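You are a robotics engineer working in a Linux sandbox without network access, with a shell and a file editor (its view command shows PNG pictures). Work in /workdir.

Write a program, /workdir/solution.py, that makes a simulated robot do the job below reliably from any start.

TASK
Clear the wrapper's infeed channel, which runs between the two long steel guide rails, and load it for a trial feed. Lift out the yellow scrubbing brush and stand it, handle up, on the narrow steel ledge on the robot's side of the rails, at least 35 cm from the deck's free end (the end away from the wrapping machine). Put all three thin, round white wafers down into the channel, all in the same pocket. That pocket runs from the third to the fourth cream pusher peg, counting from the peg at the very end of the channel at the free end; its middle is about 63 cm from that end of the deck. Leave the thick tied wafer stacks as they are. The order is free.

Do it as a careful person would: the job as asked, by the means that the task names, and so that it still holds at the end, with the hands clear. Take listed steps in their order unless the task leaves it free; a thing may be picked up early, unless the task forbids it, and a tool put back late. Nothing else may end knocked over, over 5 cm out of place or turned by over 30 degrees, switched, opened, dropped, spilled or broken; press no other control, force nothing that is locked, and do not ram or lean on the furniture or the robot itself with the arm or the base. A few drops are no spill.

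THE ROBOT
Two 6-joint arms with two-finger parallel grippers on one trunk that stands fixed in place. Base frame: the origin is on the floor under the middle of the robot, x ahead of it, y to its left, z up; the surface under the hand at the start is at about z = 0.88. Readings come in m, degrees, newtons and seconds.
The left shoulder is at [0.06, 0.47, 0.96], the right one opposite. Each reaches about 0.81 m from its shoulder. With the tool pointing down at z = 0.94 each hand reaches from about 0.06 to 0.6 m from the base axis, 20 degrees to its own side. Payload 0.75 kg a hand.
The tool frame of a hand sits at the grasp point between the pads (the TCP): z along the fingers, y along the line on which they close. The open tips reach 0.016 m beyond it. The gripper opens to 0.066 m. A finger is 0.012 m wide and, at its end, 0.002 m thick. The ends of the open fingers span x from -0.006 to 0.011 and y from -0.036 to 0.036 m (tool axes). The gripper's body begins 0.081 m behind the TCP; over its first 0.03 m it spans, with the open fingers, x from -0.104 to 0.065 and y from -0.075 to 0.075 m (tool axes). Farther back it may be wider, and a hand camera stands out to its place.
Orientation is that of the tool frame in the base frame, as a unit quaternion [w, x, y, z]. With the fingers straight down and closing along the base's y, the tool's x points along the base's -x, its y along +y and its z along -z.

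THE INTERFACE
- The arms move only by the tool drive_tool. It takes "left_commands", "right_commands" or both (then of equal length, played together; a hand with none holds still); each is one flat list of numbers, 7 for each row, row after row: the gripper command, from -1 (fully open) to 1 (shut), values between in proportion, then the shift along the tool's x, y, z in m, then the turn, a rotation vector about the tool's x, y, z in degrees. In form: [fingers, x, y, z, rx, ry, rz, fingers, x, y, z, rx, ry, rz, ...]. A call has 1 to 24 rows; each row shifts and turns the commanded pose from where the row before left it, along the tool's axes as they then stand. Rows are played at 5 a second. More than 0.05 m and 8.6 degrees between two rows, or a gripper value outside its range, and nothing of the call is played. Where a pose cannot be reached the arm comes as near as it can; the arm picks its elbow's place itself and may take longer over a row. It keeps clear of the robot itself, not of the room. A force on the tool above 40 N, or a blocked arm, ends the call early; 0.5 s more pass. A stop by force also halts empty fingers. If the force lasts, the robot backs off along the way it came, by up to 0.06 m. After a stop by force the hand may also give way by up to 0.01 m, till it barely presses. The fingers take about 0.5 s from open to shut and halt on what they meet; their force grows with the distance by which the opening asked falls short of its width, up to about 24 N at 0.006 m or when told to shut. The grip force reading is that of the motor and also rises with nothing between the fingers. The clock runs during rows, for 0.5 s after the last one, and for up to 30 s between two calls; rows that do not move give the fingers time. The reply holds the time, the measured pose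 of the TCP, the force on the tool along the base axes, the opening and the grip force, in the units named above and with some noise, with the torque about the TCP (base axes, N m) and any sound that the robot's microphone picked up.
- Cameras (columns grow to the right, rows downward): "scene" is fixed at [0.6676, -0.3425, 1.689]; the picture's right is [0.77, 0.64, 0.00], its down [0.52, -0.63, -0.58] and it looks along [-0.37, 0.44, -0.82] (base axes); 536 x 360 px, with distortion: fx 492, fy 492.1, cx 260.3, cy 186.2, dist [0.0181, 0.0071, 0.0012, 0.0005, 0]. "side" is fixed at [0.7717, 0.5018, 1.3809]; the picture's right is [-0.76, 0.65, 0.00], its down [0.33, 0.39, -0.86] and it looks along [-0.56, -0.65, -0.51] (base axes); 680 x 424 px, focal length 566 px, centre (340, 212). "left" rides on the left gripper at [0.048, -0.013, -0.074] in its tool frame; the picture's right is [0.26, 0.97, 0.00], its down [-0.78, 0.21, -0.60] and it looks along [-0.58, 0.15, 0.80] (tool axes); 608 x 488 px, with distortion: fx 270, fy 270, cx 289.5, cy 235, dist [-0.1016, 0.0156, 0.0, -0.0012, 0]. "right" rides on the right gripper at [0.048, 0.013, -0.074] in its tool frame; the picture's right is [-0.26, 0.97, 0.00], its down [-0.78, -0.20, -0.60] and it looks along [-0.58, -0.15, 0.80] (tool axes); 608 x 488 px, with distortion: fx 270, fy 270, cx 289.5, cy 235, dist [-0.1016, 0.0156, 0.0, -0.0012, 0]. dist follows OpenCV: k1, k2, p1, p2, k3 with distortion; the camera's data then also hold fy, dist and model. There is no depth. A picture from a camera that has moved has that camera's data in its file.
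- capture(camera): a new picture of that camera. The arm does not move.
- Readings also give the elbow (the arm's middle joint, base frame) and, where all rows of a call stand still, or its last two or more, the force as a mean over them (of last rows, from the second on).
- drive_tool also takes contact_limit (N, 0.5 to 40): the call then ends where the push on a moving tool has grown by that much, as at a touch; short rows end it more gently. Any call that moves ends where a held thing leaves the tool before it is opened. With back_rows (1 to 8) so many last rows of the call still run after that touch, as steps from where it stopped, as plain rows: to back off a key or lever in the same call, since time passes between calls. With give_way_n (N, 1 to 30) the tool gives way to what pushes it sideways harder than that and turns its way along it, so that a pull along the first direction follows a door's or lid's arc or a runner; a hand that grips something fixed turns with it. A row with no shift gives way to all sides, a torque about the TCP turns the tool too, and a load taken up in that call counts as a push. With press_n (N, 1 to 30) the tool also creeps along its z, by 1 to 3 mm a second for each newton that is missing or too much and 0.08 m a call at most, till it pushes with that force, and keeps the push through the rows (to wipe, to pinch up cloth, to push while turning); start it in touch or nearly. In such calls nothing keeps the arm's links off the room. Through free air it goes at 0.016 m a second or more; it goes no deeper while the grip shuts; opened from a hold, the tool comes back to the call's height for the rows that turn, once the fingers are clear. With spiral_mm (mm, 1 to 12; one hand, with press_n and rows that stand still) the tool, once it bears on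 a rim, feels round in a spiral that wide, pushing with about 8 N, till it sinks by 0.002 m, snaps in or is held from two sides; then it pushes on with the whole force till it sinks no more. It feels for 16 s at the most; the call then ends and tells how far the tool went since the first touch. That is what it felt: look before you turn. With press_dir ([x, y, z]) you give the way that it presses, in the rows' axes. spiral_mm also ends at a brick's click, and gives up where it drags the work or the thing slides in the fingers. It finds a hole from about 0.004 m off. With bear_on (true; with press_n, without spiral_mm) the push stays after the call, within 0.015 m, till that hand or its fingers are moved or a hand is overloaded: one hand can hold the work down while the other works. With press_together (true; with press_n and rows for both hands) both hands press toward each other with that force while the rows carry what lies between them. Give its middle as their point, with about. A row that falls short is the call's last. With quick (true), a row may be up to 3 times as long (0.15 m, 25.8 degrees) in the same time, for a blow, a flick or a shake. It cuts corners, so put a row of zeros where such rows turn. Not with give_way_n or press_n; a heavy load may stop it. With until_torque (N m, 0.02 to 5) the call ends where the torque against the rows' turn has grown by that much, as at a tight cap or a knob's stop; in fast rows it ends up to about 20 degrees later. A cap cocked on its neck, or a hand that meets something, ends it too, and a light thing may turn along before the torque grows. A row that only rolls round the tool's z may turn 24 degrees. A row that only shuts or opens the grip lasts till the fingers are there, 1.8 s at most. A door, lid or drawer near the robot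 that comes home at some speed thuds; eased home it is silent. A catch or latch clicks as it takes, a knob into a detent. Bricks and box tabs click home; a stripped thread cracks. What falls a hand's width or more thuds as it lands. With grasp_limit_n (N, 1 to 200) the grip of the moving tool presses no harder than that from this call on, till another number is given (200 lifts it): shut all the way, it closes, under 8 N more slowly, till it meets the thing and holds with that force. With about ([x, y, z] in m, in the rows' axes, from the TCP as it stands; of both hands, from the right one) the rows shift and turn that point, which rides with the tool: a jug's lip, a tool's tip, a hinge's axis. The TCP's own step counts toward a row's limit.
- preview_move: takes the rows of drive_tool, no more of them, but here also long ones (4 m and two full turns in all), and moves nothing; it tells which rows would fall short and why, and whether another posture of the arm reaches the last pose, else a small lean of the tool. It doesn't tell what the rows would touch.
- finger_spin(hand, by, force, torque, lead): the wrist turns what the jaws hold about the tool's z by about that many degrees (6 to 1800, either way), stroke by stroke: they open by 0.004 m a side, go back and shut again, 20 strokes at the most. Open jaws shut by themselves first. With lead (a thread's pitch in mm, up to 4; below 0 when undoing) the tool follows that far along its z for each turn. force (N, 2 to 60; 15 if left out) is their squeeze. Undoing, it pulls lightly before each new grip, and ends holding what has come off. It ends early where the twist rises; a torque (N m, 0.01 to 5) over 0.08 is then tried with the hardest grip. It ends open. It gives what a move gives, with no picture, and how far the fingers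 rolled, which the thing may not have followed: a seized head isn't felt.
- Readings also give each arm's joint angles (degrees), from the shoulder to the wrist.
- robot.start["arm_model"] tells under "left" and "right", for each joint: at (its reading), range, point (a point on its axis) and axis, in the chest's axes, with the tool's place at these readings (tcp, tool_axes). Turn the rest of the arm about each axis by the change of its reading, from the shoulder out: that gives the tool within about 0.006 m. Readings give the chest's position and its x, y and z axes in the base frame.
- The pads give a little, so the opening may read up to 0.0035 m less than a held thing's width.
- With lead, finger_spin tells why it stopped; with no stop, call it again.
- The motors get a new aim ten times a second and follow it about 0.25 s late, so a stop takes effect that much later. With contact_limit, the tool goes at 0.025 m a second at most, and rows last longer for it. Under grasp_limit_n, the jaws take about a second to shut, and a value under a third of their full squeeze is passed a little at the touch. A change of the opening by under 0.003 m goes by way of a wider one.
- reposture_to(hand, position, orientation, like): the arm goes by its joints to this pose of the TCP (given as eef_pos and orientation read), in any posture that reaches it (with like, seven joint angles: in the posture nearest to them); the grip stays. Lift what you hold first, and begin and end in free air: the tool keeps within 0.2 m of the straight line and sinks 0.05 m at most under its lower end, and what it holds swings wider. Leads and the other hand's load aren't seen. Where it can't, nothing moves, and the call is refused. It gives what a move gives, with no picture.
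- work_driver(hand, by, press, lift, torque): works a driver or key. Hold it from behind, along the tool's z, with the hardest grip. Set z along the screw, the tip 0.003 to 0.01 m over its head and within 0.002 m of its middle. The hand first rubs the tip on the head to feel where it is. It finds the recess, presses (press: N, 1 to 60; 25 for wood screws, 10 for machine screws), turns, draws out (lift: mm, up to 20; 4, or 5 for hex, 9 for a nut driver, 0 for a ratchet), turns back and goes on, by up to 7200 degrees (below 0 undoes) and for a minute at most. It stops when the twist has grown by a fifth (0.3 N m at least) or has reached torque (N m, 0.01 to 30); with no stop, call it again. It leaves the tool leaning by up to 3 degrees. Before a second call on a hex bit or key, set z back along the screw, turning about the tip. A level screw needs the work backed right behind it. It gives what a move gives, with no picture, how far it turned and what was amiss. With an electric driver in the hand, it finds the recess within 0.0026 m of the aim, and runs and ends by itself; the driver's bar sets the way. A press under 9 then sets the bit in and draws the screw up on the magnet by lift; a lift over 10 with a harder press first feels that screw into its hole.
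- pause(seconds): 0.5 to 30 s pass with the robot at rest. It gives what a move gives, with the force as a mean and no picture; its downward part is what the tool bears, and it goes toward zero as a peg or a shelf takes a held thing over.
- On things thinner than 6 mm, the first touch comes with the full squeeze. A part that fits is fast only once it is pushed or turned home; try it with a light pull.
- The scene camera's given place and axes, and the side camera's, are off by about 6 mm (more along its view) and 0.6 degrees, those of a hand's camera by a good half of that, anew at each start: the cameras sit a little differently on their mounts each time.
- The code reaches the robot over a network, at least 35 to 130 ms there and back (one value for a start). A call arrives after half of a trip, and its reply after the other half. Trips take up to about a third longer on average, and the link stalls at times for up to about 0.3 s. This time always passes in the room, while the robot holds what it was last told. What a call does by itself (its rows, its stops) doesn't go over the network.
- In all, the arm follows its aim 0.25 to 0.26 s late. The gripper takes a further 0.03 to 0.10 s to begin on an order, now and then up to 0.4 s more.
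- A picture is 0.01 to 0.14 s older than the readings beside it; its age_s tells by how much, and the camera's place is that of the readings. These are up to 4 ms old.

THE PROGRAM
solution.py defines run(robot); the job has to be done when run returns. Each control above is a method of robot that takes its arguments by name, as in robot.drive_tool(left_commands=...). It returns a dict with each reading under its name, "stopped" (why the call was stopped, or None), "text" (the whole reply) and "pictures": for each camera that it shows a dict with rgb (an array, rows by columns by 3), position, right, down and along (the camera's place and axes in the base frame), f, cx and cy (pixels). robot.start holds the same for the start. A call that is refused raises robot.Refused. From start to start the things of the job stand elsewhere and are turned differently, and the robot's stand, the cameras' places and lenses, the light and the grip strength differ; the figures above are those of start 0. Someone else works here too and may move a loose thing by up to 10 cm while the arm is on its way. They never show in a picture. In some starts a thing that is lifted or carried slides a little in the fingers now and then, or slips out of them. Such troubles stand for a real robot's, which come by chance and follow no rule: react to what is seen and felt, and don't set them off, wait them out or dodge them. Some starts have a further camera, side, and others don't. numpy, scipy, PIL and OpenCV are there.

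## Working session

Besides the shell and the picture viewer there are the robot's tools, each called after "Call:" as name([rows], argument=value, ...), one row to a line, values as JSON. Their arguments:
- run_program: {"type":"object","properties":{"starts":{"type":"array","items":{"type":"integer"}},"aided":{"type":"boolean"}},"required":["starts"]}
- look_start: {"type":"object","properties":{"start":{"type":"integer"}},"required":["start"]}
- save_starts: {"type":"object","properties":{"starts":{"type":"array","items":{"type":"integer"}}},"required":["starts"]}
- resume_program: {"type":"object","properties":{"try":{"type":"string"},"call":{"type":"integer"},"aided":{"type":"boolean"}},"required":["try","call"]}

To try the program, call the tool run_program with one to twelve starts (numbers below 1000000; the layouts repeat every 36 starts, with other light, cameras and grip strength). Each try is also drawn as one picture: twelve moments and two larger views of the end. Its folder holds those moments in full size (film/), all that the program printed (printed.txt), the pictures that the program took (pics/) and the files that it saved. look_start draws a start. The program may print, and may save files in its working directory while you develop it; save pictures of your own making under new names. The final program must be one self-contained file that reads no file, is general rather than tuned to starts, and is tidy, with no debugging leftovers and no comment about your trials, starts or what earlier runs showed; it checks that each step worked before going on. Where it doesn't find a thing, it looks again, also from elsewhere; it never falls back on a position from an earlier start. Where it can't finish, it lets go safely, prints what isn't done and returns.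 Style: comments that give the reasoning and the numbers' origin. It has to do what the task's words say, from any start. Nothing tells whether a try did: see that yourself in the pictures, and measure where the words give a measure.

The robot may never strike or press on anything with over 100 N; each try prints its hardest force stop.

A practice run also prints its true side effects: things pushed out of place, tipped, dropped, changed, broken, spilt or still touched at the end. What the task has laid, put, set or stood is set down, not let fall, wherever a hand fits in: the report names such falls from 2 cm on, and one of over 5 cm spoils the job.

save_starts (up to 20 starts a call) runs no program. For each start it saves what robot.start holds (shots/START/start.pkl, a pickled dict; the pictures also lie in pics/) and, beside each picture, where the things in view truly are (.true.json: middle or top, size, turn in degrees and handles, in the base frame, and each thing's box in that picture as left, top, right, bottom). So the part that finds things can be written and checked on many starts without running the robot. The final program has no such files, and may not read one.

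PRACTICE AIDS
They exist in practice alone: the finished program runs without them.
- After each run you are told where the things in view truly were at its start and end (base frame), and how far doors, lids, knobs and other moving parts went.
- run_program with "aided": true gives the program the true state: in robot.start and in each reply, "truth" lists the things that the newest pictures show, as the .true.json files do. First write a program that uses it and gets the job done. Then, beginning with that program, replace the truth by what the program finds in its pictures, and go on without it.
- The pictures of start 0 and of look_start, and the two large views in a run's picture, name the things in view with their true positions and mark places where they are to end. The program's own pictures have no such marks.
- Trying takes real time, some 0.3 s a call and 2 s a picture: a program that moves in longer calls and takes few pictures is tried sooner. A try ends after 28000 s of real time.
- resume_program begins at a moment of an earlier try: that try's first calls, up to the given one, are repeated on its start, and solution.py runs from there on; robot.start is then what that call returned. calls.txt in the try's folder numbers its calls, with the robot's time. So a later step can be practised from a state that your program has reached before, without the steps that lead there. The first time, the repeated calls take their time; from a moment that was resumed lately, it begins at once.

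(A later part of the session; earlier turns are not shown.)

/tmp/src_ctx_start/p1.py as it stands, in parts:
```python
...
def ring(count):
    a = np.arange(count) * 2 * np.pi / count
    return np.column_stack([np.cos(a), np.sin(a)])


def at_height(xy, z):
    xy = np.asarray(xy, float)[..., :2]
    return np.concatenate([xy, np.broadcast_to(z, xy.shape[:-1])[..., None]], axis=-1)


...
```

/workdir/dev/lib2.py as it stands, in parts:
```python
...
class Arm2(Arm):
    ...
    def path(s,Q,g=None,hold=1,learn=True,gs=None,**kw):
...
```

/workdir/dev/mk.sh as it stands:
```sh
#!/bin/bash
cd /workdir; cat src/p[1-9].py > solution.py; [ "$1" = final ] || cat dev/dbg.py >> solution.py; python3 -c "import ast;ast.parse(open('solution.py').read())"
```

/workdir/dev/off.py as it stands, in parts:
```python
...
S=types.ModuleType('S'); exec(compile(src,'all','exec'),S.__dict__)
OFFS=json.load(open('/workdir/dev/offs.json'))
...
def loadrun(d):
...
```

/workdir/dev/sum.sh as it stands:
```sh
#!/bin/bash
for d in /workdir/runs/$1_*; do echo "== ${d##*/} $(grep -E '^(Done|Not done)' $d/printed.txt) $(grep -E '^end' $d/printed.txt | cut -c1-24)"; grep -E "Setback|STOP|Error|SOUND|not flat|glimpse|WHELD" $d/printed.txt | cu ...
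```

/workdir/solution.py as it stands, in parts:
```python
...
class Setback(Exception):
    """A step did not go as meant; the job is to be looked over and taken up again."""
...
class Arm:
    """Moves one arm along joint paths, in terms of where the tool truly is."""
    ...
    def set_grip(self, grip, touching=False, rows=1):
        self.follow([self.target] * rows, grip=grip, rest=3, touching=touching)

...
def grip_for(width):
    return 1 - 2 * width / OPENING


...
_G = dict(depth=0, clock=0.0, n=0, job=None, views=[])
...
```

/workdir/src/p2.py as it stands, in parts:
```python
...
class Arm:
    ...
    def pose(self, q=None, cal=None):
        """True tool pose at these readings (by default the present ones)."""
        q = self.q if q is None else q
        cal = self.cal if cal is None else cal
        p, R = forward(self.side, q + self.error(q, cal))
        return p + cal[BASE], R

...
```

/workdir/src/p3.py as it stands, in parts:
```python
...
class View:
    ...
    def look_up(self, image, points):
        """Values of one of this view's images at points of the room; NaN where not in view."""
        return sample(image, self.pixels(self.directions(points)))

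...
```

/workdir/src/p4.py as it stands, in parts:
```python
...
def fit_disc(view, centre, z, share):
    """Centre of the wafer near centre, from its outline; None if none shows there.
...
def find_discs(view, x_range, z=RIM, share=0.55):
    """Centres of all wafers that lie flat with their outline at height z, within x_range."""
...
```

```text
                                                                                                                                                                                                                                                                                                                                                                                                                                                                                                                                                                                                                                                                                                                                                                                                                                                                                                                                                                                                                                                                                                                                                                                                                                                                                                                                                                                                                                                                                                                                                                                                                                                                                                                                                                                                                                                                                                                                                                                                                                                                                                                               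                                                                                                                                                                                                                                                                                                                                                                                                                                                                   .

start 41: the program ran to its end; ended at 404 s after 248 calls; force stops 0; side effects: none; picture: runs/021_start41/film.png
truly, at the start (base frame, m): scrubbing brush middle [0.653, -0.167, 0.922], turned 88.0 degrees; rear ledge top [0.455, 0.12, 0.88], turned 90.0 degrees; single sago wafer middle [0.483, 0.068, 0.882], turned -151.0 degrees; tail feed pocket top [0.65, -0.173, 0.88], turned 90.0 degrees; single sago wafer middle [0.472, -0.088, 0.882], turned -81.0 degrees; single sago wafer middle [0.485, -0.219, 0.882], turned -2.0 degrees; chain pusher middle [0.65, -0.28, 0.882], slid to -0.0 (shut -0.104, open 0.004); chain pusher middle [0.65, -0.065, 0.882], slid to -0.0 (shut -0.104, open 0.004); fanned tied wafer stack middle [0.65, 0.204, 0.916], turned 90.0 degrees; chain pusher middle [0.65, 0.15, 0.882], slid to -0.0 (shut -0.104, open 0.004)
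truly, at the end (base frame, m): scrubbing brush middle [0.483, -0.348, 0.922], turned 90.0 degrees; rear ledge top [0.455, 0.12, 0.88], turned 90.0 degrees; single sago wafer middle [0.653, -0.135, 0.891], turned -99.0 degrees; tail feed pocket top [0.65, -0.173, 0.88], turned 90.0 degrees; single sago wafer middle [0.652, -0.139, 0.887], turned -29.0 degrees; single sago wafer middle [0.653, -0.136, 0.882], turned 48.0 degrees; medium tied wafer stack middle [0.45, 0.5, 0.917], turned 90.0 degrees; long tied wafer stack middle [0.45, 0.65, 0.917], turned 90.0 degrees; long tied wafer stack middle [0.65, 0.417, 0.916], turned 90.0 degrees
truly, parts that move: chain pusher slides from -104 (shut) to 4 (open) mm: -0 at the start, -0 to -0 on the way, -0 at the end; sliding guide rail slides from 0 (shut) to 30 (open) mm: 0 at the start, 0 to 0 on the way, 0 at the end; chain pusher slides from -95 (shut) to 13 (open) mm: -0 at the start, -0 to -0 on the way, -0 at the end; tail clamp knob turns from 0 (shut) to 180 (open) degrees: 0 at the start, 0 to 0 on the way, 0 at the end; chain carrier slides from -793 (shut) to 1320 (open) mm: 0 at the start, 0 to 0 on the way, 0 at the end; chain carrier slides from -363 (shut) to 1749 (open) mm: 0 at the start, 0 to 0 on the way, 0 at the end; chain pusher slides from -4 (shut) to 104 (open) mm: -0 at the start, -0 to -0 on the way, -0 at the end; chain carrier slides from -578 (shut) to 1534 (open) mm: 0 at the start, 0 to 0 on the way, 0 at the end
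                                                                                                                                                                                                                                                                                                                                                                                                                                                                                                                                                                                                                                                                                                                                                                                                                                                                                                                                                                                                                                                                                                                                                                                                                                                                                                                                                                                                                                                                                                                                                                                                                                                                                                                                                                                                                                                                                                                                                                                                                                                                                                                                                                                                                                                                                                                                                                                                                                                                                                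                                                                                                  .

start 44: the program ran to its end; ended at 434 s after 272 calls; force stops 0; side effects: none; picture: runs/021_start44/film.png
truly, at the start (base frame, m): scrubbing brush middle [0.55, -0.078, 0.922], turned 90.0 degrees; rear ledge top [0.355, 0.22, 0.88], turned 90.0 degrees; single sago wafer middle [0.34, 0.154, 0.882], turned -144.0 degrees; tail feed pocket top [0.55, -0.073, 0.88], turned 90.0 degrees; single sago wafer middle [0.375, -0.045, 0.882], turned -28.0 degrees; single sago wafer middle [0.375, -0.175, 0.882], turned -69.0 degrees; chain pusher middle [0.55, -0.18, 0.882], slid to -0.0 (shut -0.104, open 0.004); chain pusher middle [0.55, 0.035, 0.882], slid to -0.0 (shut -0.104, open 0.004); chain pusher middle [0.55, -0.395, 0.882], slid to -0.0 (shut -0.104, open 0.004); chain pusher middle [0.55, 0.25, 0.882], slid to -0.0 (shut -0.104, open 0.004); fanned tied wafer stack middle [0.55, 0.304, 0.916], turned 90.0 degrees; chain carrier middle [0.546, -0.277, 0.794], slid to 0.0 (shut -0.363, open 1.749); chain carrier middle [0.546, 0.035, 0.794], slid to 0.0 (shut -0.675, open 1.438); chain carrier middle [0.546, -0.395, 0.794], slid to 0.0 (shut -0.244, open 1.868)
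truly, at the end (base frame, m): scrubbing brush middle [0.387, -0.249, 0.922], turned 90.0 degrees; rear ledge top [0.355, 0.22, 0.88], turned 90.0 degrees; single sago wafer middle [0.546, -0.035, 0.891], turned -61.0 degrees; tail feed pocket top [0.55, -0.073, 0.88], turned 90.0 degrees; single sago wafer middle [0.547, -0.029, 0.887], turned 53.0 degrees; single sago wafer middle [0.551, -0.023, 0.882], turned 9.0 degrees; medium tied wafer stack middle [0.35, 0.6, 0.917], turned 90.0 degrees; long tied wafer stack middle [0.55, 0.517, 0.916], turned 90.0 degrees; chain pusher middle [0.55, 0.465, 0.882], slid to -0.0 (shut -0.104, open 0.004); fanned tied wafer stack middle [0.55, 0.304, 0.916], turned 90.0 degrees; chain pusher middle [0.55, -0.395, 0.882], slid to -0.0 (shut -0.104, open 0.004); long tied wafer stack middle [0.35, 0.75, 0.917], turned 90.0 degrees; chain pusher middle [0.55, -0.609, 0.873], slid to -0.0 (shut -0.095, open 0.013)
truly, parts that move: chain pusher slides from -104 (shut) to 4 (open) mm: -0 at the start, -0 to -0 on the way, -0 at the end; chain carrier slides from -363 (shut) to 1749 (open) mm: 0 at the start, 0 to 0 on the way, 0 at the end; chain carrier slides from -675 (shut) to 1438 (open) mm: 0 at the start, 0 to 0 on the way, 0 at the end; chain carrier slides from -244 (shut) to 1868 (open) mm: 0 at the start, 0 to 0 on the way, 0 at the end; sliding guide rail slides from 0 (shut) to 30 (open) mm: 0 at the start, 0 to 0 on the way, 0 at the end; chain pusher slides from -95 (shut) to 13 (open) mm: -0 at the start, -0 to -0 on the way, -0 at the end; chain carrier slides from -148 (shut) to 1965 (open) mm: 0 at the start, 0 to 0 on the way, 0 at the end; tail clamp knob turns from 0 (shut) to 180 (open) degrees: 0 at the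 start, 0 to 0 on the way, 0 at the end
                                                                                                                                                                                                                                                                                                                                                                                                                                                                                                                                                                                                                                                                                                                                                                                                                                                                                                                                                                                                                                                                                                                                                                                                                                                                                                                                                                                                                                                                                                                                                                                                                                                                                                                                                                                                                                                                                                                                                                                                                                                                                                                                                                                                                                                                                                                                                                                                                                                        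                                                                                                                                          .

start 65: the program ran to its end; ended at 462 s after 286 calls; force stops 0; side effects: none; picture: runs/021_start65/film.png
truly, at the start (base frame, m): scrubbing brush middle [0.552, -0.186, 0.922], turned 99.0 degrees; rear ledge top [0.355, 0.12, 0.88], turned 90.0 degrees; single sago wafer middle [0.369, 0.009, 0.882], turned 163.0 degrees; tail feed pocket top [0.55, -0.173, 0.88], turned 90.0 degrees; single sago wafer middle [0.391, -0.311, 0.882], turned 122.0 degrees; single sago wafer middle [0.333, -0.437, 0.882], turned -118.0 degrees; medium tied wafer stack middle [0.35, 0.5, 0.917], turned 90.0 degrees; long tied wafer stack middle [0.55, 0.417, 0.916], turned 90.0 degrees; long tied wafer stack middle [0.35, 0.65, 0.917], turned 90.0 degrees; chain pusher middle [0.55, 0.365, 0.882], slid to -0.0 (shut -0.104, open 0.004); chain pusher middle [0.55, 0.58, 0.882], slid to -0.0 (shut -0.104, open 0.004); short tied wafer stack middle [0.55, 0.68, 0.916], turned 90.0 degrees; chain pusher middle [0.55, -0.28, 0.882], slid to -0.0 (shut -0.104, open 0.004); fanned tied wafer stack middle [0.55, 0.204, 0.916], turned 90.0 degrees; chain pusher middle [0.55, -0.495, 0.882], slid to -0.0 (shut -0.104, open 0.004); long tied wafer stack middle [0.74, 0.42, 0.917], turned 98.0 degrees
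truly, at the end (base frame, m): scrubbing brush middle [0.374, -0.348, 0.922], turned 90.0 degrees; rear ledge top [0.355, 0.12, 0.88], turned 90.0 degrees; single sago wafer middle [0.552, -0.138, 0.891], turned -114.0 degrees; tail feed pocket top [0.55, -0.173, 0.88], turned 90.0 degrees; single sago wafer middle [0.55, -0.132, 0.887], turned -156.0 degrees; single sago wafer middle [0.553, -0.131, 0.882], turned -38.0 degrees; medium tied wafer stack middle [0.35, 0.5, 0.917], turned 90.0 degrees; long tied wafer stack middle [0.35, 0.65, 0.917], turned 90.0 degrees; long tied wafer stack middle [0.55, 0.417, 0.916], turned 90.0 degrees; chain pusher middle [0.55, -0.495, 0.882], slid to -0.0 (shut -0.104, open 0.004); chain pusher middle [0.55, 0.365, 0.882], slid to -0.0 (shut -0.104, open 0.004); chain pusher middle [0.55, 0.58, 0.882], slid to -0.0 (shut -0.104, open 0.004); short tied wafer stack middle [0.55, 0.68, 0.916], turned 90.0 degrees; chain pusher middle [0.55, -0.28, 0.882], slid to -0.0 (shut -0.104, open 0.004)
truly, parts that move: chain pusher slides from -104 (shut) to 4 (open) mm: -0 at the start, -0 to -0 on the way, -0 at the end; sliding guide rail slides from 0 (shut) to 30 (open) mm: 0 at the start, 0 to 0 on the way, 0 at the end; chain pusher slides from -95 (shut) to 13 (open) mm: -0 at the start, -0 to -0 on the way, -0 at the end; tail clamp knob turns from 0 (shut) to 180 (open) degrees: 0 at the start, 0 to 0 on the way, 0 at the end; chain carrier slides from -244 (shut) to 1868 (open) mm: 0 at the start, 0 to 0 on the way, 0 at the end; chain carrier slides from -148 (shut) to 1965 (open) mm: 0 at the start, 0 to 0 on the way, 0 at the end; chain pusher slides from -4 (shut) to 104 (open) mm: -0 at the start, -0 to -0 on the way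, -0 at the end; chain carrier slides from -363 (shut) to 1749 (open) mm: 0 at the start, 0 to 0 on the way, 0 at the end
                                                                                                                                                                                                                                                                                                                                                                                                                                                                                                                                                                                                                                                                                                                                                                                                                                                                                                                                                                                                                                                                                                                                                                                                                                                                                                                                                                                                                                                                                                                                                                                                                                                                                                                                                                                                                                                                                                                                                                                                                                                                                                                                                                                                                                                                                                                                                                      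                                                                                                                                                                                                                            .
```

```bash
cd /workdir && dev/sum.sh 021; grep -h "HELD up" runs/021_*/printed.txt | awk '{printf "%s\n", $0}' | cut -c1-80 | sort | uniq | awk 'NR%3==0' | head -20
```

```text
== 021_start29 Done. end 423 s, 260 calls    
      1 Setback: a wafer is not where it was
      1    WHELD [-14.   2.   1.] w 0.0035 [-80, 51]
      1    WHELD [-12.   2.   7.] w 0.0033 [-80, 51]
      1    WHELD [-12.   1.   3.] w 0.0033 [-80, 51]
== 021_start32 Done. end 408 s, 243 calls    
      1    WHELD [-5.  1.  3.] w 0.0033 [-60, 48]
      1    WHELD [-6.  1.  1.] w 0.0032 [-60, 48]
      1 glimpse None [ 0.5025 -0.0781]
      1    WHELD [-3.  0.  4.] w 0.0036 [-60, 48]
== 021_start34 Done. end 421 s, 258 calls    
      1 glimpse None [0.4427 0.057 ]
      1    WHELD [-1. -1.  7.] w 0.0036 [-30, 54]
      1 glimpse None [0.4606 0.303 ]
      1 Setback: a wafer is not where it was
      1    WHELD [-1. -2.  3.] w 0.0036 [-30, 54]
      1    WHELD [-3. -2.  8.] w 0.0035 [-30, 54]
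== 021_start41 Done. end 404 s, 248 calls    
      1    WHELD [-5. -1.  5.] w 0.0033 [-50, 54]
      1    WHELD [-7. -2.  3.] w 0.0036 [-50, 54]
      1 glimpse None [0.4874 0.0656]
      1    WHELD [-5. -1.  7.] w 0.0036 [-50, 54]
== 021_start44 Done. end 434 s, 272 calls    
      1    WHELD [ 2. -1. 11.] w 0.0029 [-80, 51]
      1 glimpse None [ 0.2888 -0.0559]
      1    WHELD [-1. -1.  7.] w 0.0032 [-80, 51]
      1 glimpse None [0.3373 0.1536]
      1 glimpse None [0.2844 0.0373]
      1    WHELD [-1. -0.  4.] w 0.0031 [-80, 51]
== 021_start5 Done. end 443 s, 269 calls    
      1    WHELD [-4. -2.  1.] w 0.0033 [-60, 48]
      1    WHELD [-6. -2.  1.] w 0.0035 [-60, 48]
      1 glimpse None [0.4883 0.0659]
      1    WHELD [-8. -1.  6.] w 0.0034 [-60, 48]
== 021_start65 Done. end 462 s, 286 calls    
      1 glimpse None [ 0.4027 -0.314 ]
      1    WHELD [-11.   3.   8.] w 0.0034 [-80, 51]
      1 not flat
      1 glimpse None [ 0.4066 -0.1942]
      1    WHELD [-12.   3.   8.] w 0.0031 [-80, 51]
      1 glimpse None [0.3816 0.0078]
      1 glimpse None [0.3019 0.0223]
      1    WHELD [-9.  2.  5.] w 0.0033 [-80, 51]
== 021_start8 Done. end 459 s, 289 calls    
      1 glimpse None [ 0.3715 -0.177 ]
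      1 Setback: a wafer is not where it was
      1    WHELD [ 0. -0. 11.] w 0.0032 [-80, 51]
      1    WHELD [ 3. -1.  4.] w 0.0036 [-80, 51]
      1    WHELD [-1. -0.  5.] w 0.0034 [-80, 51]
   HELD up [ 0.08 -0.02  1.  ] slide [-1.  0.  3.] w 0.0194
   HELD up [-0.   -0.05  1.  ] slide [ 1.  0. -1.] w 0.021
   HELD up [-0.08  0.    1.  ] slide [ 0. -0. -1.] w 0.0232
   HELD up [0.   0.03 1.  ] slide [-1.  0.  1.] w 0.0206
   HELD up [0.01 0.02 1.  ] slide [0. 0. 0.] w 0.0206
   HELD up [0.04 0.03 1.  ] slide [ 4. -0. -5.] w 0.0199
   HELD up [0.08 0.04 1.  ] slide [1. 0. 4.] w 0.0207
   HELD up [0.09 0.04 1.  ] slide [-1.  0.  1.] w 0.0209
   HELD up [0.13 0.03 0.99] slide [ 1.  0. -1.] w 0.0194
```

```bash
cd /workdir/dev && cat > t23.py <<'P'
from off import *
for d in sorted(glob.glob('/workdir/runs/%s_*'%sys.argv[1])):
    J,V,log=loadrun(d); s=int(d.split('start')[1]); off=np.r_[J.cx-OFFS[str(s%36)][0],J.y0-OFFS[str(s%36)][1],0]; out=[]
    for n,v in V.items():
        if v.arm and 0.002<v.width<0.006:
            p,R=v.arm.pose(v.q); W=[np.array(t['centre']) for t in v.truth if t['name']=='single sago wafer']; w=min(W,key=lambda w:np.linalg.norm(w-p))
            out.append('%d: tool %s X %.0f'%(n,((w+off-p)@R*1000).round(),1000*(w[0]-OFFS[str(s%36)][0])))
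    print(d[-11:],(off[:2]*1000).round(),' | '.join(out))
P
python3 t23.py 021
```

```text
021_start29 [11. -0.] 137: tool [-3. -1. 36.] X -1 | 188: tool [-2. -1. 38.] X -2 | 235: tool [-1. -0. 35.] X 1
021_start32 [2. 1.] 115: tool [-1.  2. 35.] X 0 | 168: tool [-3.  1. 34.] X 1 | 218: tool [ 1.  1. 37.] X 4
021_start34 [0. 2.] 118: tool [ 2.  0. 38.] X 15 | 183: tool [ 1. -0. 34.] X 12 | 236: tool [-0.  0. 40.] X 10
021_start41 [ 4. -3.] 123: tool [-2. -0. 39.] X 10 | 171: tool [-2. -0. 34.] X 5 | 225: tool [-1. -0. 38.] X 11
021_start44 [-4.  1.] 125: tool [ 1. -1. 44.] X 2 | 185: tool [-2. -1. 38.] X -4 | 249: tool [-2. -1. 34.] X -2
/021_start5 [ 4. -2.] 129: tool [ 0.  0. 33.] X 5 | 177: tool [-2.  0. 31.] X 4 | 246: tool [-3.  0. 37.] X 3
021_start65 [12. -5.] 148: tool [ 1.  6. 34.] X 0 | 205: tool [-1.  6. 36.] X -2 | 261: tool [ 3.  6. 35.] X 1
/021_start8 [-4.  2.] 159: tool [-1. -3. 42.] X -2 | 209: tool [ 1. -3. 36.] X 0 | 263: tool [-2. -3. 38.] X -5
```

```bash
cd /workdir && cat > dev/wdrop.py <<'P'
import random as _rd
_follow = Arm.follow; _D = dict(n=0)
def _dfollow(self, path, **k):
    if self.load is not None and 0.001 < self.width < 0.012 and not k and len(path) > 12:
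        _D['n'] += 1
        if _D['n'] in (1, 3):
            cut = int(len(path) * _rd.Random(int(self.q[0] * 1000) + SEED).uniform(LO, HI)); print('   INJECT at', cut, 'of', len(path), self.pose(path[cut])[0] - [_G['job'].cx, _G['job'].y0, 0])
            _follow(self, path[:cut], rest=0)
            try: _follow(self, path[cut:cut + 1], grip=grip_for(0.014), rest=6, touching=True); self.set_grip(1, touching=True)
            except Setback as s: print(s)
            raise Setback('injected drop')
    return _follow(self, path, **k)
Arm.follow = _dfollow
P
dev/mk.sh; (echo "SEED=1; LO=0.25; HI=0.92"; cat dev/wdrop.py) >> solution.py
cat > dev/ws.sh <<'P'
#!/bin/bash
for d in /workdir/runs/$1_*; do echo "== ${d##*/} $(grep -E '^(Done|Not done)' $d/printed.txt) $(grep -E '^end' $d/printed.txt | cut -c1-24) $(grep '^cx y0' $d/printed.txt | awk '{printf "%.3f %.3f",$3,$4}')"; grep -E "INJECT|Setback|STOP|Error|not flat|TRUE wafer.*tilt [1-9][0-9]|TRUE wafer.* 0\.9" $d/printed.txt | cut -c1-130 | uniq -c | head -${2:-14}; done
P
chmod +x dev/ws.sh
```

```text
(no output)
```

Call:
run_program(starts=[0,13,17,23,25], aided=true)

```text
start 0: the program ran to its end; ended at 612 s after 381 calls; force stops 0; side effects: none; picture: runs/022_start0/film.png
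truly, at the start (base frame, m): scrubbing brush middle [0.55, 0.022, 0.922], turned 90.0 degrees; rear ledge top [0.355, 0.32, 0.88], turned 90.0 degrees; single sago wafer middle [0.395, 0.118, 0.882], turned -166.0 degrees; tail feed pocket top [0.55, 0.027, 0.88], turned 90.0 degrees; single sago wafer middle [0.355, -0.089, 0.882], turned 59.0 degrees; single sago wafer middle [0.303, -0.206, 0.882], turned -84.0 degrees; wafer crumb middle [0.452, 0.162, 0.926], turned 95.0 degrees; chain pusher middle [0.55, -0.08, 0.882], slid to -0.0 (shut -0.104, open 0.004); chain pusher middle [0.55, -0.295, 0.882], slid to -0.0 (shut -0.104, open 0.004); chain pusher middle [0.55, 0.135, 0.882], slid to -0.0 (shut -0.104, open 0.004); chain carrier middle [0.546, -0.08, 0.794], slid to 0.0 (shut -0.46, open 1.653); chain pusher middle [0.55, 0.35, 0.882], slid to -0.0 (shut -0.104, open 0.004); chain carrier middle [0.546, 0.253, 0.794], slid to 0.0 (shut -0.793, open 1.32)
truly, at the end (base frame, m): scrubbing brush middle [0.382, 0.366, 0.922], turned 91.0 degrees; rear ledge top [0.355, 0.32, 0.88], turned 90.0 degrees; single sago wafer middle [0.548, -0.008, 0.882], turned -167.0 degrees; tail feed pocket top [0.55, 0.027, 0.88], turned 90.0 degrees; single sago wafer middle [0.553, -0.018, 0.887], turned -31.0 degrees; single sago wafer middle [0.55, -0.013, 0.891], turned -160.0 degrees; fanned tied wafer stack middle [0.55, 0.404, 0.916], turned 90.0 degrees; medium tied wafer stack middle [0.35, 0.7, 0.917], turned 90.0 degrees; long tied wafer stack middle [0.55, 0.617, 0.916], turned 90.0 degrees; chain pusher middle [0.55, 0.565, 0.882], slid to -0.0 (shut -0.104, open 0.004); chain pusher middle [0.55, -0.509, 0.873], slid to -0.0 (shut -0.095, open 0.013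); chain pusher middle [0.55, 0.35, 0.882], slid to -0.0 (shut -0.104, open 0.004); sliding guide rail middle [0.623, 0.387, 0.903], slid to 0.0 (shut 0.0, open 0.03); chain pusher middle [0.55, -0.295, 0.882], slid to -0.0 (shut -0.104, open 0.004); wafer crumb middle [0.452, 0.162, 0.926], turned 95.0 degrees
truly, parts that move: chain pusher slides from -104 (shut) to 4 (open) mm: -0 at the start, -0 to -0 on the way, -0 at the end; chain carrier slides from -460 (shut) to 1653 (open) mm: 0 at the start, 0 to 0 on the way, 0 at the end; chain carrier slides from -793 (shut) to 1320 (open) mm: 0 at the start, 0 to 0 on the way, 0 at the end; sliding guide rail slides from 0 (shut) to 30 (open) mm: 0 at the start, 0 to 0 on the way, 0 at the end; chain pusher slides from -95 (shut) to 13 (open) mm: -0 at the start, -0 to -0 on the way, -0 at the end; chain carrier slides from -890 (shut) to 1223 (open) mm: 0 at the start, 0 to 0 on the way, 0 at the end; tail clamp knob turns from 0 (shut) to 180 (open) degrees: 0 at the start, 0 to 0 on the way, 0 at the end; chain carrier slides from -363 (shut) to 1749 (open) mm: 0 at the start, 0 to 0 on the way, 0 at the end
                                                                                                                                                                                                                                                                                                                                                                                                                                                                                                                                                                                                                                                                                                                                                                                                                                                                                                                                                                                                                                                                                                                                                                                                                                                              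                                                                                                                                                                                                                                                                                                                                                                                                                                                                                                                                                                                                                                                                                                                                                                                                                                                                                                                                                                                                                                                                                                                                                                                                                                                                                                                                    .

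start 13: the program ran to its end; ended at 557 s after 356 calls; force stops 0; side effects: none; picture: runs/022_start13/film.png
truly, at the start (base frame, m): scrubbing brush middle [0.6, -0.228, 0.922], turned 90.0 degrees; rear ledge top [0.405, 0.07, 0.88], turned 90.0 degrees; single sago wafer middle [0.409, 0.067, 0.882], turned 20.0 degrees; tail feed pocket top [0.6, -0.223, 0.88], turned 90.0 degrees; single sago wafer middle [0.404, -0.154, 0.882], turned 12.0 degrees; single sago wafer middle [0.363, -0.257, 0.882], turned -168.0 degrees; medium tied wafer stack middle [0.4, 0.45, 0.917], turned 90.0 degrees; long tied wafer stack middle [0.4, 0.6, 0.917], turned 90.0 degrees; long tied wafer stack middle [0.6, 0.367, 0.916], turned 90.0 degrees; chain pusher middle [0.6, 0.53, 0.882], slid to -0.0 (shut -0.104, open 0.004); chain pusher middle [0.6, -0.33, 0.882], slid to -0.0 (shut -0.104, open 0.004); short tied wafer stack middle [0.6, 0.63, 0.916], turned 90.0 degrees; chain pusher middle [0.6, 0.315, 0.882], slid to -0.0 (shut -0.104, open 0.004); chain pusher middle [0.6, -0.546, 0.882], slid to -0.0 (shut -0.104, open 0.004); chain pusher middle [0.6, -0.115, 0.882], slid to -0.0 (shut -0.104, open 0.004); fanned tied wafer stack middle [0.6, 0.154, 0.916], turned 90.0 degrees
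truly, at the end (base frame, m): scrubbing brush middle [0.437, -0.397, 0.922], turned 90.0 degrees; rear ledge top [0.405, 0.07, 0.88], turned 90.0 degrees; single sago wafer middle [0.601, -0.191, 0.891], turned 106.0 degrees; tail feed pocket top [0.6, -0.223, 0.88], turned 90.0 degrees; single sago wafer middle [0.597, -0.188, 0.882], turned 93.0 degrees; single sago wafer middle [0.6, -0.184, 0.887], turned -25.0 degrees; medium tied wafer stack middle [0.4, 0.45, 0.917], turned 90.0 degrees; long tied wafer stack middle [0.4, 0.6, 0.917], turned 90.0 degrees; long tied wafer stack middle [0.6, 0.367, 0.916], turned 90.0 degrees; short tied wafer stack middle [0.6, 0.63, 0.916], turned 90.0 degrees; chain pusher middle [0.6, 0.53, 0.882], slid to -0.0 (shut -0.104, open 0.004); chain pusher middle [0.6, -0.546, 0.882], slid to -0.0 (shut -0.104, open 0.004)
truly, parts that move: chain pusher slides from -104 (shut) to 4 (open) mm: -0 at the start, -0 to -0 on the way, -0 at the end; sliding guide rail slides from 0 (shut) to 30 (open) mm: 0 at the start, 0 to 0 on the way, 0 at the end; tail clamp knob turns from 0 (shut) to 180 (open) degrees: 0 at the start, 0 to 0 on the way, 0 at the end; chain carrier slides from -460 (shut) to 1653 (open) mm: 0 at the start, 0 to 0 on the way, 0 at the end; chain carrier slides from -363 (shut) to 1749 (open) mm: 0 at the start, 0 to 0 on the way, 0 at the end; chain carrier slides from -244 (shut) to 1868 (open) mm: 0 at the start, 0 to 0 on the way, 0 at the end; chain pusher slides from -95 (shut) to 13 (open) mm: -0 at the start, -0 to -0 on the way, -0 at the end; chain carrier slides from -148 (shut) to 1965 (open) mm: 0 at the start, 0 to 0 on the way, 0 at the end
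                                                                                                                                                                                                                                                                                                                                                                                                                                                                                                                                                                                                                                                                                                                                                                                                                                                                                                                                                                                                                                                                                                                                                                                                                                                                                                                                                                                                                                                                                                                                                                                                                                                                                                                                                                                                                                                                                                                                                                                                                                                                                                                                                                                                                                                                                                                                                                                                                                                                                                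                                                                                                  .

start 17: the program ran to its end; ended at 597 s after 368 calls; force stops 0; side effects: none; picture: runs/022_start17/film.png
truly, at the start (base frame, m): scrubbing brush middle [0.55, 0.222, 0.922], turned 90.0 degrees; rear ledge top [0.355, 0.52, 0.88], turned 90.0 degrees; single sago wafer middle [0.329, 0.145, 0.882], turned 160.0 degrees; tail feed pocket top [0.55, 0.227, 0.88], turned 90.0 degrees; single sago wafer middle [0.325, 0.017, 0.882], turned -18.0 degrees; single sago wafer middle [0.386, -0.109, 0.882], turned 106.0 degrees; chain pusher middle [0.55, 0.335, 0.882], slid to -0.0 (shut -0.104, open 0.004); chain pusher middle [0.55, -0.095, 0.882], slid to -0.0 (shut -0.104, open 0.004); chain pusher middle [0.55, 0.12, 0.882], slid to -0.0 (shut -0.104, open 0.004); chain carrier middle [0.545, 0.335, 0.794], slid to 0.0 (shut -0.675, open 1.438); chain pusher middle [0.55, 0.55, 0.882], slid to -0.0 (shut -0.104, open 0.004); fanned tied wafer stack middle [0.55, 0.604, 0.916], turned 90.0 degrees; chain pusher middle [0.55, 0.239, 0.782], slid to -0.0 (shut -0.004, open 0.104); sliding guide rail middle [0.623, 0.588, 0.903], slid to 0.0 (shut 0.0, open 0.03); chain pusher middle [0.55, -0.308, 0.873], slid to -0.0 (shut -0.095, open 0.013); long tied wafer stack middle [0.75, 0.18, 0.917], turned 102.0 degrees
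truly, at the end (base frame, m): scrubbing brush middle [0.387, 0.495, 0.922], turned 90.0 degrees; rear ledge top [0.355, 0.52, 0.88], turned 90.0 degrees; single sago wafer middle [0.547, 0.194, 0.882], turned 53.0 degrees; tail feed pocket top [0.55, 0.227, 0.88], turned 90.0 degrees; single sago wafer middle [0.547, 0.191, 0.887], turned 161.0 degrees; single sago wafer middle [0.548, 0.191, 0.891], turned 21.0 degrees; fanned tied wafer stack middle [0.55, 0.604, 0.916], turned 90.0 degrees; chain pusher middle [0.55, 0.55, 0.882], slid to -0.0 (shut -0.104, open 0.004); chain pusher middle [0.55, 0.335, 0.882], slid to -0.0 (shut -0.104, open 0.004); sliding guide rail middle [0.623, 0.588, 0.903], slid to 0.0 (shut 0.0, open 0.03); chain pusher middle [0.55, -0.308, 0.873], slid to -0.0 (shut -0.095, open 0.013)
truly, parts that move: chain pusher slides from -104 (shut) to 4 (open) mm: -0 at the start, -0 to -0 on the way, -0 at the end; chain carrier slides from -675 (shut) to 1438 (open) mm: 0 at the start, 0 to 0 on the way, 0 at the end; chain pusher slides from -4 (shut) to 104 (open) mm: -0 at the start, -0 to -0 on the way, -0 at the end; sliding guide rail slides from 0 (shut) to 30 (open) mm: 0 at the start, 0 to 0 on the way, 0 at the end; chain pusher slides from -95 (shut) to 13 (open) mm: -0 at the start, -0 to -0 on the way, -0 at the end; tail clamp knob turns from 0 (shut) to 180 (open) degrees: 0 at the start, 0 to 0 on the way, 0 at the end; chain carrier slides from -793 (shut) to 1320 (open) mm: 0 at the start, 0 to 0 on the way, 0 at the end; chain carrier slides from -363 (shut) to 1749 (open) mm: 0 at the start, 0 to 0 on the way, 0 at the end
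                                                                                                                                                                                                                                                                                                                                                                                                                                                                                                                                                                                                                                                                                                                                                                                                                                                                                                                                                                                                                                                                                                                                                                                                                                                                                                                                                                                                                                                                                                                                                                                                                                                                                                                                                                                                                                                                                                                                                                                                                                                                                                                                                                                                                                                                                                                                                                                                                                                                                                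                                                                                                  .

start 23: the program ran to its end; ended at 556 s after 370 calls; force stops 0; side effects: none; picture: runs/022_start23/film.png
truly, at the start (base frame, m): scrubbing brush middle [0.6, 0.172, 0.922], turned 90.0 degrees; rear ledge top [0.405, 0.47, 0.88], turned 90.0 degrees; single sago wafer middle [0.412, 0.185, 0.882], turned -28.0 degrees; single sago wafer middle [0.385, 0.071, 0.882], turned -98.0 degrees; single sago wafer middle [0.375, -0.032, 0.882], turned 88.0 degrees; chain pusher middle [0.6, 0.285, 0.882], slid to -0.0 (shut -0.104, open 0.004); chain pusher middle [0.6, -0.145, 0.882], slid to -0.0 (shut -0.104, open 0.004); chain pusher middle [0.6, 0.07, 0.882], slid to -0.0 (shut -0.104, open 0.004); chain carrier middle [0.596, -0.027, 0.794], slid to 0.0 (shut -0.363, open 1.749)
truly, at the end (base frame, m): scrubbing brush middle [0.434, 0.443, 0.922], turned 89.0 degrees; rear ledge top [0.405, 0.47, 0.88], turned 90.0 degrees; single sago wafer middle [0.598, 0.143, 0.882], turned -140.0 degrees; tail feed pocket top [0.6, 0.177, 0.88], turned 90.0 degrees; single sago wafer middle [0.599, 0.134, 0.887], turned 173.0 degrees; single sago wafer middle [0.598, 0.137, 0.891], turned 7.0 degrees; wafer crumb middle [0.502, 0.312, 0.926], turned 95.0 degrees; fanned tied wafer stack middle [0.6, 0.554, 0.916], turned 90.0 degrees; chain pusher middle [0.6, 0.5, 0.882], slid to -0.0 (shut -0.104, open 0.004); chain pusher middle [0.6, -0.359, 0.873], slid to -0.0 (shut -0.095, open 0.013)
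truly, parts that move: chain pusher slides from -104 (shut) to 4 (open) mm: -0 at the start, -0 to -0 on the way, -0 at the end; chain carrier slides from -363 (shut) to 1749 (open) mm: 0 at the start, 0 to 0 on the way, 0 at the end; chain pusher slides from -95 (shut) to 13 (open) mm: -0 at the start, -0 to -0 on the way, -0 at the end; sliding guide rail slides from 0 (shut) to 30 (open) mm: 0 at the start, 0 to 0 on the way, 0 at the end; chain carrier slides from -793 (shut) to 1320 (open) mm: 0 at the start, 0 to 0 on the way, 0 at the end; chain carrier slides from -890 (shut) to 1223 (open) mm: 0 at the start, 0 to 0 on the way, 0 at the end; chain pusher slides from -4 (shut) to 104 (open) mm: -0 at the start, -0 to -0 on the way, -0 at the end; chain carrier slides from -460 (shut) to 1653 (open) mm: 0 at the start, 0 to 0 on the way, 0 at the end
                                                                                                                                                                                                                                                                                                                                                                                                                                                                                                                                                                                                                                                                                                                                                                                                                                                                                                                                                                                                                                                                                                                                                                                                                                                                                                                                                                                                                                                                                                                                                                                         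                                                                                                                                                                                                                                                                                                                                                                                                                                                                                                                                                                                                                                                                                                                                                                                                                                                                                                                                                                                                         .

start 25: the program ran to its end; ended at 517 s after 323 calls; force stops 0; side effects: none; picture: runs/022_start25/film.png
truly, at the start (base frame, m): scrubbing brush middle [0.55, -0.178, 0.922], turned 90.0 degrees; rear ledge top [0.355, 0.12, 0.88], turned 90.0 degrees; single sago wafer middle [0.356, 0.126, 0.882], turned 111.0 degrees; tail feed pocket top [0.55, -0.173, 0.88], turned 90.0 degrees; single sago wafer middle [0.319, -0.124, 0.882], turned -109.0 degrees; single sago wafer middle [0.317, -0.236, 0.882], turned -69.0 degrees; medium tied wafer stack middle [0.35, 0.5, 0.917], turned 90.0 degrees; long tied wafer stack middle [0.55, 0.417, 0.916], turned 90.0 degrees; long tied wafer stack middle [0.35, 0.65, 0.917], turned 90.0 degrees; chain pusher middle [0.55, 0.365, 0.882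], slid to -0.0 (shut -0.104, open 0.004); chain pusher middle [0.55, 0.58, 0.882], slid to -0.0 (shut -0.104, open 0.004); short tied wafer stack middle [0.55, 0.68, 0.916], turned 90.0 degrees; chain pusher middle [0.55, -0.28, 0.882], slid to -0.0 (shut -0.104, open 0.004); fanned tied wafer stack middle [0.55, 0.204, 0.916], turned 90.0 degrees; chain pusher middle [0.55, -0.065, 0.882], slid to -0.0 (shut -0.104, open 0.004); chain pusher middle [0.55, -0.495, 0.882], slid to -0.0 (shut -0.104, open 0.004)
truly, at the end (base frame, m): scrubbing brush middle [0.386, -0.342, 0.922], turned 90.0 degrees; rear ledge top [0.355, 0.12, 0.88], turned 90.0 degrees; single sago wafer middle [0.548, -0.138, 0.891], turned -168.0 degrees; tail feed pocket top [0.55, -0.173, 0.88], turned 90.0 degrees; single sago wafer middle [0.549, -0.136, 0.887], turned 69.0 degrees; single sago wafer middle [0.547, -0.138, 0.882], turned 30.0 degrees; medium tied wafer stack middle [0.35, 0.5, 0.917], turned 90.0 degrees; long tied wafer stack middle [0.35, 0.65, 0.917], turned 90.0 degrees; long tied wafer stack middle [0.55, 0.417, 0.916], turned 90.0 degrees; chain pusher middle [0.55, -0.495, 0.882], slid to -0.0 (shut -0.104, open 0.004); chain pusher middle [0.55, 0.365, 0.882], slid to -0.0 (shut -0.104, open 0.004); chain pusher middle [0.55, 0.58, 0.882], slid to -0.0 (shut -0.104, open 0.004); short tied wafer stack middle [0.55, 0.68, 0.916], turned 90.0 degrees; chain pusher middle [0.55, -0.28, 0.882], slid to -0.0 (shut -0.104, open 0.004)
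truly, parts that move: chain pusher slides from -104 (shut) to 4 (open) mm: -0 at the start, -0 to -0 on the way, -0 at the end; sliding guide rail slides from 0 (shut) to 30 (open) mm: 0 at the start, 0 to 0 on the way, 0 at the end; chain pusher slides from -95 (shut) to 13 (open) mm: -0 at the start, -0 to -0 on the way, -0 at the end; tail clamp knob turns from 0 (shut) to 180 (open) degrees: 0 at the start, 0 to 0 on the way, 0 at the end; chain carrier slides from -460 (shut) to 1653 (open) mm: 0 at the start, 0 to 0 on the way, 0 at the end; chain carrier slides from -363 (shut) to 1749 (open) mm: 0 at the start, 0 to 0 on the way, 0 at the end; chain carrier slides from -675 (shut) to 1438 (open) mm: 0 at the start, 0 to 0 on the way, 0 at the end; chain pusher slides from -4 (shut) to 104 (open) mm: -0 at the start, -0 to -0 on the way, -0 at the end
                                                                                                                                                                                                                                                                                                                                                                                                                                                                                                                                                                                                                                                                                                                                                                                                                                                                                                                                                                                                                                                                                                                                                                                                                                                                                                                                                                                                                                                                                                                                                                                       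                                                                                                                                                                                                                                                                                                                                                                                                                                                                                                                                                                                                                                                                                                                                                                                                                                                                                                                                                                                                           .
```

```bash
cd /workdir && dev/ws.sh 022
```

```text
== 022_start0 Done. end 612 s, 381 calls     0.550 0.031
      1         TRUE wafer [0.284 0.115 0.892] tilt 16 yaw -163.0
      1    INJECT at 26 of 37 [-0.1737  0.021   0.9924]
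      1         TRUE wafer [0.359 0.041 0.928] tilt 53 yaw 137.0
      1         TRUE wafer [0.373 0.029 0.955] tilt 48 yaw 124.0
      1         TRUE wafer [ 0.388 -0.021  0.882] tilt 180 yaw -88.0
      1 Setback: injected drop
      1         TRUE wafer [ 0.389 -0.023  0.882] tilt 180 yaw -87.0
      1         TRUE wafer [ 0.288 -0.003  0.882] tilt 180 yaw -86.0
      1         TRUE wafer [ 0.287 -0.003  0.882] tilt 180 yaw -86.0
      1         TRUE wafer [ 0.288 -0.005  0.882] tilt 180 yaw -86.0
      1         TRUE wafer [ 0.286 -0.005  0.882] tilt 180 yaw -86.0
      1         TRUE wafer [ 0.281 -0.004  0.882] tilt 180 yaw -86.0
      1         TRUE wafer [ 0.282 -0.005  0.882] tilt 180 yaw -86.0
      1         TRUE wafer [ 0.282 -0.005  0.885] tilt 176 yaw -86.0
== 022_start13 Done. end 557 s, 356 calls     0.604 -0.223
      1         TRUE wafer [ 0.335 -0.239  0.892] tilt 15 yaw -167.0
      1    INJECT at 23 of 32 [-0.1339 -0.0071  0.9968]
      1         TRUE wafer [ 0.43  -0.216  0.972] tilt 54 yaw -111.0
      1         TRUE wafer [ 0.458 -0.218  0.97 ] tilt 54 yaw -105.0
      1 Setback: injected drop
      1         TRUE wafer [ 0.333 -0.155  0.892] tilt 16 yaw 13.0
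      1         TRUE wafer [ 0.424 -0.216  0.957] tilt 54 yaw 69.0
      1         TRUE wafer [ 0.602 -0.216  0.966] tilt 54 yaw 101.0
      1         TRUE wafer [ 0.601 -0.207  0.953] tilt 54 yaw 101.0
      1         TRUE wafer [ 0.601 -0.183  0.912] tilt 54 yaw 101.0
      1         TRUE wafer [ 0.597 -0.189  0.897] tilt 24 yaw 95.0
      1         TRUE wafer [ 0.335 -0.238  0.892] tilt 16 yaw 178.0
      1    INJECT at 25 of 32 [-0.1017 -0.0066  0.9978]
      1         TRUE wafer [ 0.43  -0.215  0.971] tilt 54 yaw -136.0
== 022_start17 Done. end 597 s, 368 calls     0.549 0.226
      1         TRUE wafer [0.284 0.136 0.891] tilt 15 yaw 159.0
      1    INJECT at 12 of 37 [-0.2067 -0.0671  0.9599]
      1         TRUE wafer [0.359 0.146 0.933] tilt 56 yaw 134.0
      1         TRUE wafer [0.353 0.153 0.916] tilt 78 yaw 100.0
      1         TRUE wafer [0.368 0.15  0.919] tilt 55 yaw 123.0
      1 Setback: injected drop
      1         TRUE wafer [0.369 0.15  0.914] tilt 55 yaw 124.0
      1         TRUE wafer [0.37  0.149 0.911] tilt 55 yaw 124.0
      1         TRUE wafer [0.371 0.148 0.911] tilt 53 yaw 124.0
      1         TRUE wafer [0.373 0.147 0.91 ] tilt 51 yaw 126.0
      1         TRUE wafer [0.375 0.146 0.908] tilt 46 yaw 128.0
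      1         TRUE wafer [0.376 0.146 0.906] tilt 41 yaw 130.0
      1         TRUE wafer [0.378 0.145 0.903] tilt 35 yaw 132.0
      1         TRUE wafer [0.38  0.144 0.9  ] tilt 31 yaw 133.0
== 022_start23 Done. end 556 s, 370 calls     0.596 0.177
      1         TRUE wafer [0.335 0.177 0.892] tilt 15 yaw -30.0
      1    INJECT at 15 of 32 [-0.2017  0.0054  0.9639]
      1         TRUE wafer [0.412 0.172 0.931] tilt 62 yaw -80.0
      1 Setback: injected drop
      1         TRUE wafer [0.333 0.175 0.892] tilt 15 yaw -58.0
      1         TRUE wafer [0.415 0.172 0.949] tilt 62 yaw -121.0
      1         TRUE wafer [0.598 0.173 0.972] tilt 51 yaw -148.0
      1         TRUE wafer [0.596 0.161 0.956] tilt 51 yaw -148.0
      1         TRUE wafer [0.598 0.136 0.911] tilt 51 yaw -148.0
      1         TRUE wafer [0.596 0.143 0.898] tilt 26 yaw -139.0
      1         TRUE wafer [0.334 0.079 0.892] tilt 15 yaw -97.0
      1    INJECT at 9 of 33 [-0.209  -0.0862  0.9572]
      1         TRUE wafer [0.409 0.079 0.932] tilt 50 yaw -95.0
      1         TRUE wafer [0.404 0.082 0.916] tilt 72 yaw -98.0
== 022_start25 Done. end 517 s, 323 calls     0.546 -0.173
      1         TRUE wafer [ 0.285 -0.233  0.892] tilt 15 yaw -70.0
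      1    INJECT at 10 of 38 [-0.2626 -0.0509  0.9573]
      1         TRUE wafer [ 0.305 -0.224  0.928] tilt 54 yaw -67.0
      1         TRUE wafer [ 0.304 -0.221  0.914] tilt 65 yaw -63.0
      1         TRUE wafer [ 0.314 -0.218  0.919] tilt 52 yaw -61.0
      1 Setback: injected drop
      1         TRUE wafer [ 0.314 -0.218  0.915] tilt 52 yaw -61.0
      1         TRUE wafer [ 0.314 -0.216  0.911] tilt 52 yaw -61.0
      1         TRUE wafer [ 0.316 -0.216  0.91 ] tilt 51 yaw -61.0
      1         TRUE wafer [ 0.317 -0.215  0.909] tilt 50 yaw -60.0
      1         TRUE wafer [ 0.319 -0.213  0.909] tilt 49 yaw -60.0
      1         TRUE wafer [ 0.316 -0.214  0.905] tilt 39 yaw -58.0
      1         TRUE wafer [ 0.286 -0.217  0.891] tilt 15 yaw -52.0
      1         TRUE wafer [ 0.357 -0.174  0.926] tilt 55 yaw -2.0
```

```bash
cd /workdir && ls runs | tail -5 && for d in runs/022_*; do echo "== ${d##*/}"; awk '/INJECT/{print; f=1; next} f&&/TRUE wafer/{last=$0} f&&/>bring_to_edge/{print "   lands:" last; f=0} /Setback|not flat|Error/{print}' $d/printed.txt | cut -c1-120; done
```

```text
022_start0
022_start13
022_start17
022_start23
022_start25
== 022_start0
   INJECT at 26 of 37 [-0.1737  0.021   0.9924]
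Setback: injected drop
   lands:        TRUE wafer [ 0.388 -0.021  0.882] tilt 180 yaw -88.0
   INJECT at 11 of 36 [-0.2077 -0.0546  0.9594]
Setback: injected drop
   lands:        TRUE wafer [ 0.353 -0.036  0.882] tilt 0 yaw 49.0
== 022_start13
   INJECT at 23 of 32 [-0.1339 -0.0071  0.9968]
Setback: injected drop
   lands:        TRUE wafer [ 0.415 -0.254  0.882] tilt 0 yaw 180.0
   INJECT at 25 of 32 [-0.1017 -0.0066  0.9978]
Setback: injected drop
   lands:        TRUE wafer [ 0.504 -0.207  0.927] tilt 0 yaw -105.0
== 022_start17
   INJECT at 12 of 37 [-0.2067 -0.0671  0.9599]
Setback: injected drop
   lands:        TRUE wafer [0.38  0.144 0.882] tilt 0 yaw 136.0
   INJECT at 36 of 41 [-0.0708  0.0014  0.9967]
Setback: injected drop
   lands:        TRUE wafer [0.469 0.209 0.927] tilt 0 yaw -122.0
== 022_start23
   INJECT at 15 of 32 [-0.2017  0.0054  0.9639]
Setback: injected drop
   lands:        TRUE wafer [0.398 0.184 0.882] tilt 0 yaw -57.0
   INJECT at 9 of 33 [-0.209  -0.0862  0.9572]
Setback: injected drop
   lands:        TRUE wafer [0.413 0.081 0.882] tilt 0 yaw -108.0
== 022_start25
   INJECT at 10 of 38 [-0.2626 -0.0509  0.9573]
Setback: injected drop
   lands:        TRUE wafer [ 0.313 -0.216  0.882] tilt 0 yaw -52.0
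   INJECT at 27 of 36 [-0.1394 -0.0082  0.9975]
Setback: injected drop
   lands:        TRUE wafer [ 0.397 -0.206  0.882] tilt 0 yaw -13.0
```

```bash
cd /workdir && grep -n -A8 ">account_for" runs/021_start65/printed.txt | head -14 | cut -c1-150; cat dev/v.py
```

```text
88: 247.2 #153  >account_for [ 0.564  -0.1396  0.9185]
89- 254.4 #159   <find_in_pocket None
90-not flat
91- 254.4 #159 >load_wafer
92- 254.4 #159  >bring_to_edge
93- 254.4 #159   >slide right [[ 0.4072 -0.1965],[ 0.2978 -0.2   ]] <(3, 3)> [  44.5646   19.4338   83.1558   -7.6041   87.9818 -144.1293]
94- 257.6 #161    <find_wafer [[ 0.4066 -0.1942],V161]
95-glimpse None [ 0.4066 -0.1942]
96- 262.4 #166    <find_wafer [[ 0.4063 -0.1944],V166]
--
133: 341.0 #210  >account_for [ 0.5613 -0.1371  0.9218]
134- 345.6 #214   <find_in_pocket [ 0.5655 -0.1429]
135- 345.6 #214 >load_wafer
136- 345.6 #214  >bring_to_edge
import sys; sys.path.insert(0,'/workdir/dev')
from off import *
d=sys.argv[1]; d='/workdir/runs/'+d if d!='last' else lastrun()
st,views,log=pickle.load(open(d+'/log.pkl','rb')); ns=[l['n'] for l in views]; print(ns)
want=[ns[int(a)] if a.startswith('-') else int(a) for a in sys.argv[2:]]
ims=[]
for n in want:
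    im=np.array([l for l in views if l['n']==n][0]['pic']['rgb']); im=cv2.resize(im,(608,488)); cv2.putText(im,str(n),(5,25),0,0.8,(255,0,0),2); ims.append(im)
im=tile(ims,min(len(ims),3 if len(ims)>4 else 2))
if im.shape[1]>1500: im=cv2.resize(im,None,fx=0.8,fy=0.8,interpolation=cv2.INTER_AREA)
save('/tmp/v.png',im)
```

```bash
cd /workdir/dev && python3 v.py 021_start65 155 157 159 212 >/dev/null; cat > t24.py <<'P'
from off import *
J,V,log=loadrun('021_start65')
for n in (155,157,159,212,214):
    v=V[n]; T=[t['centre'] for t in v.truth if t['name']=='single sago wafer' and abs(t['centre'][0]-0.55)<0.02]
    c=np.array(T[0][:2])+[J.cx-0.55,J.y0-OFFS['29'][1]]
    face=v.look_up(v.white,S.at_height(c+np.vstack([S.ring(16)*r for r in (0.01,0.02,0.028)]),S.RIM))
    print(n,v.eye-[J.cx,J.y0,0],T,'face',np.nanpercentile(face,[5,50,95]).round(2),[S.fit_disc(v,c,S.RIM,s) for s in (0.4,0.25)],S.find_discs(v,J.cx+np.array([-.008,.008]),S.RIM,0.4))
P
python3 t24.py
```

```text
155 [-0.0043 -0.0214  1.118 ] [[0.552, -0.136, 0.882]] face [0.71 0.84 0.91] [None, array([ 0.5664, -0.1363])] []
157 [-0.0642  0.1045  1.0874] [[0.552, -0.136, 0.882]] face [0.71 0.94 0.99] [array([ 0.5658, -0.1414]), array([ 0.5658, -0.1414])] []
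159 [-0.1235  0.0016  1.082 ] [[0.552, -0.136, 0.882]] face [0.47 0.8  0.88] [None, None] []
212 [-0.0047 -0.0216  1.1187] [[0.549, -0.137, 0.887], [0.553, -0.131, 0.882]] face [0.72 0.87 0.93] [None, array([ 0.5637, -0.1362])] []
214 [-0.0645  0.1045  1.0865] [[0.549, -0.137, 0.887], [0.553, -0.131, 0.882]] face [0.67 0.95 0.99] [array([ 0.5666, -0.1444]), array([ 0.5666, -0.1444])] [array([ 0.5664, -0.144 ])]
```

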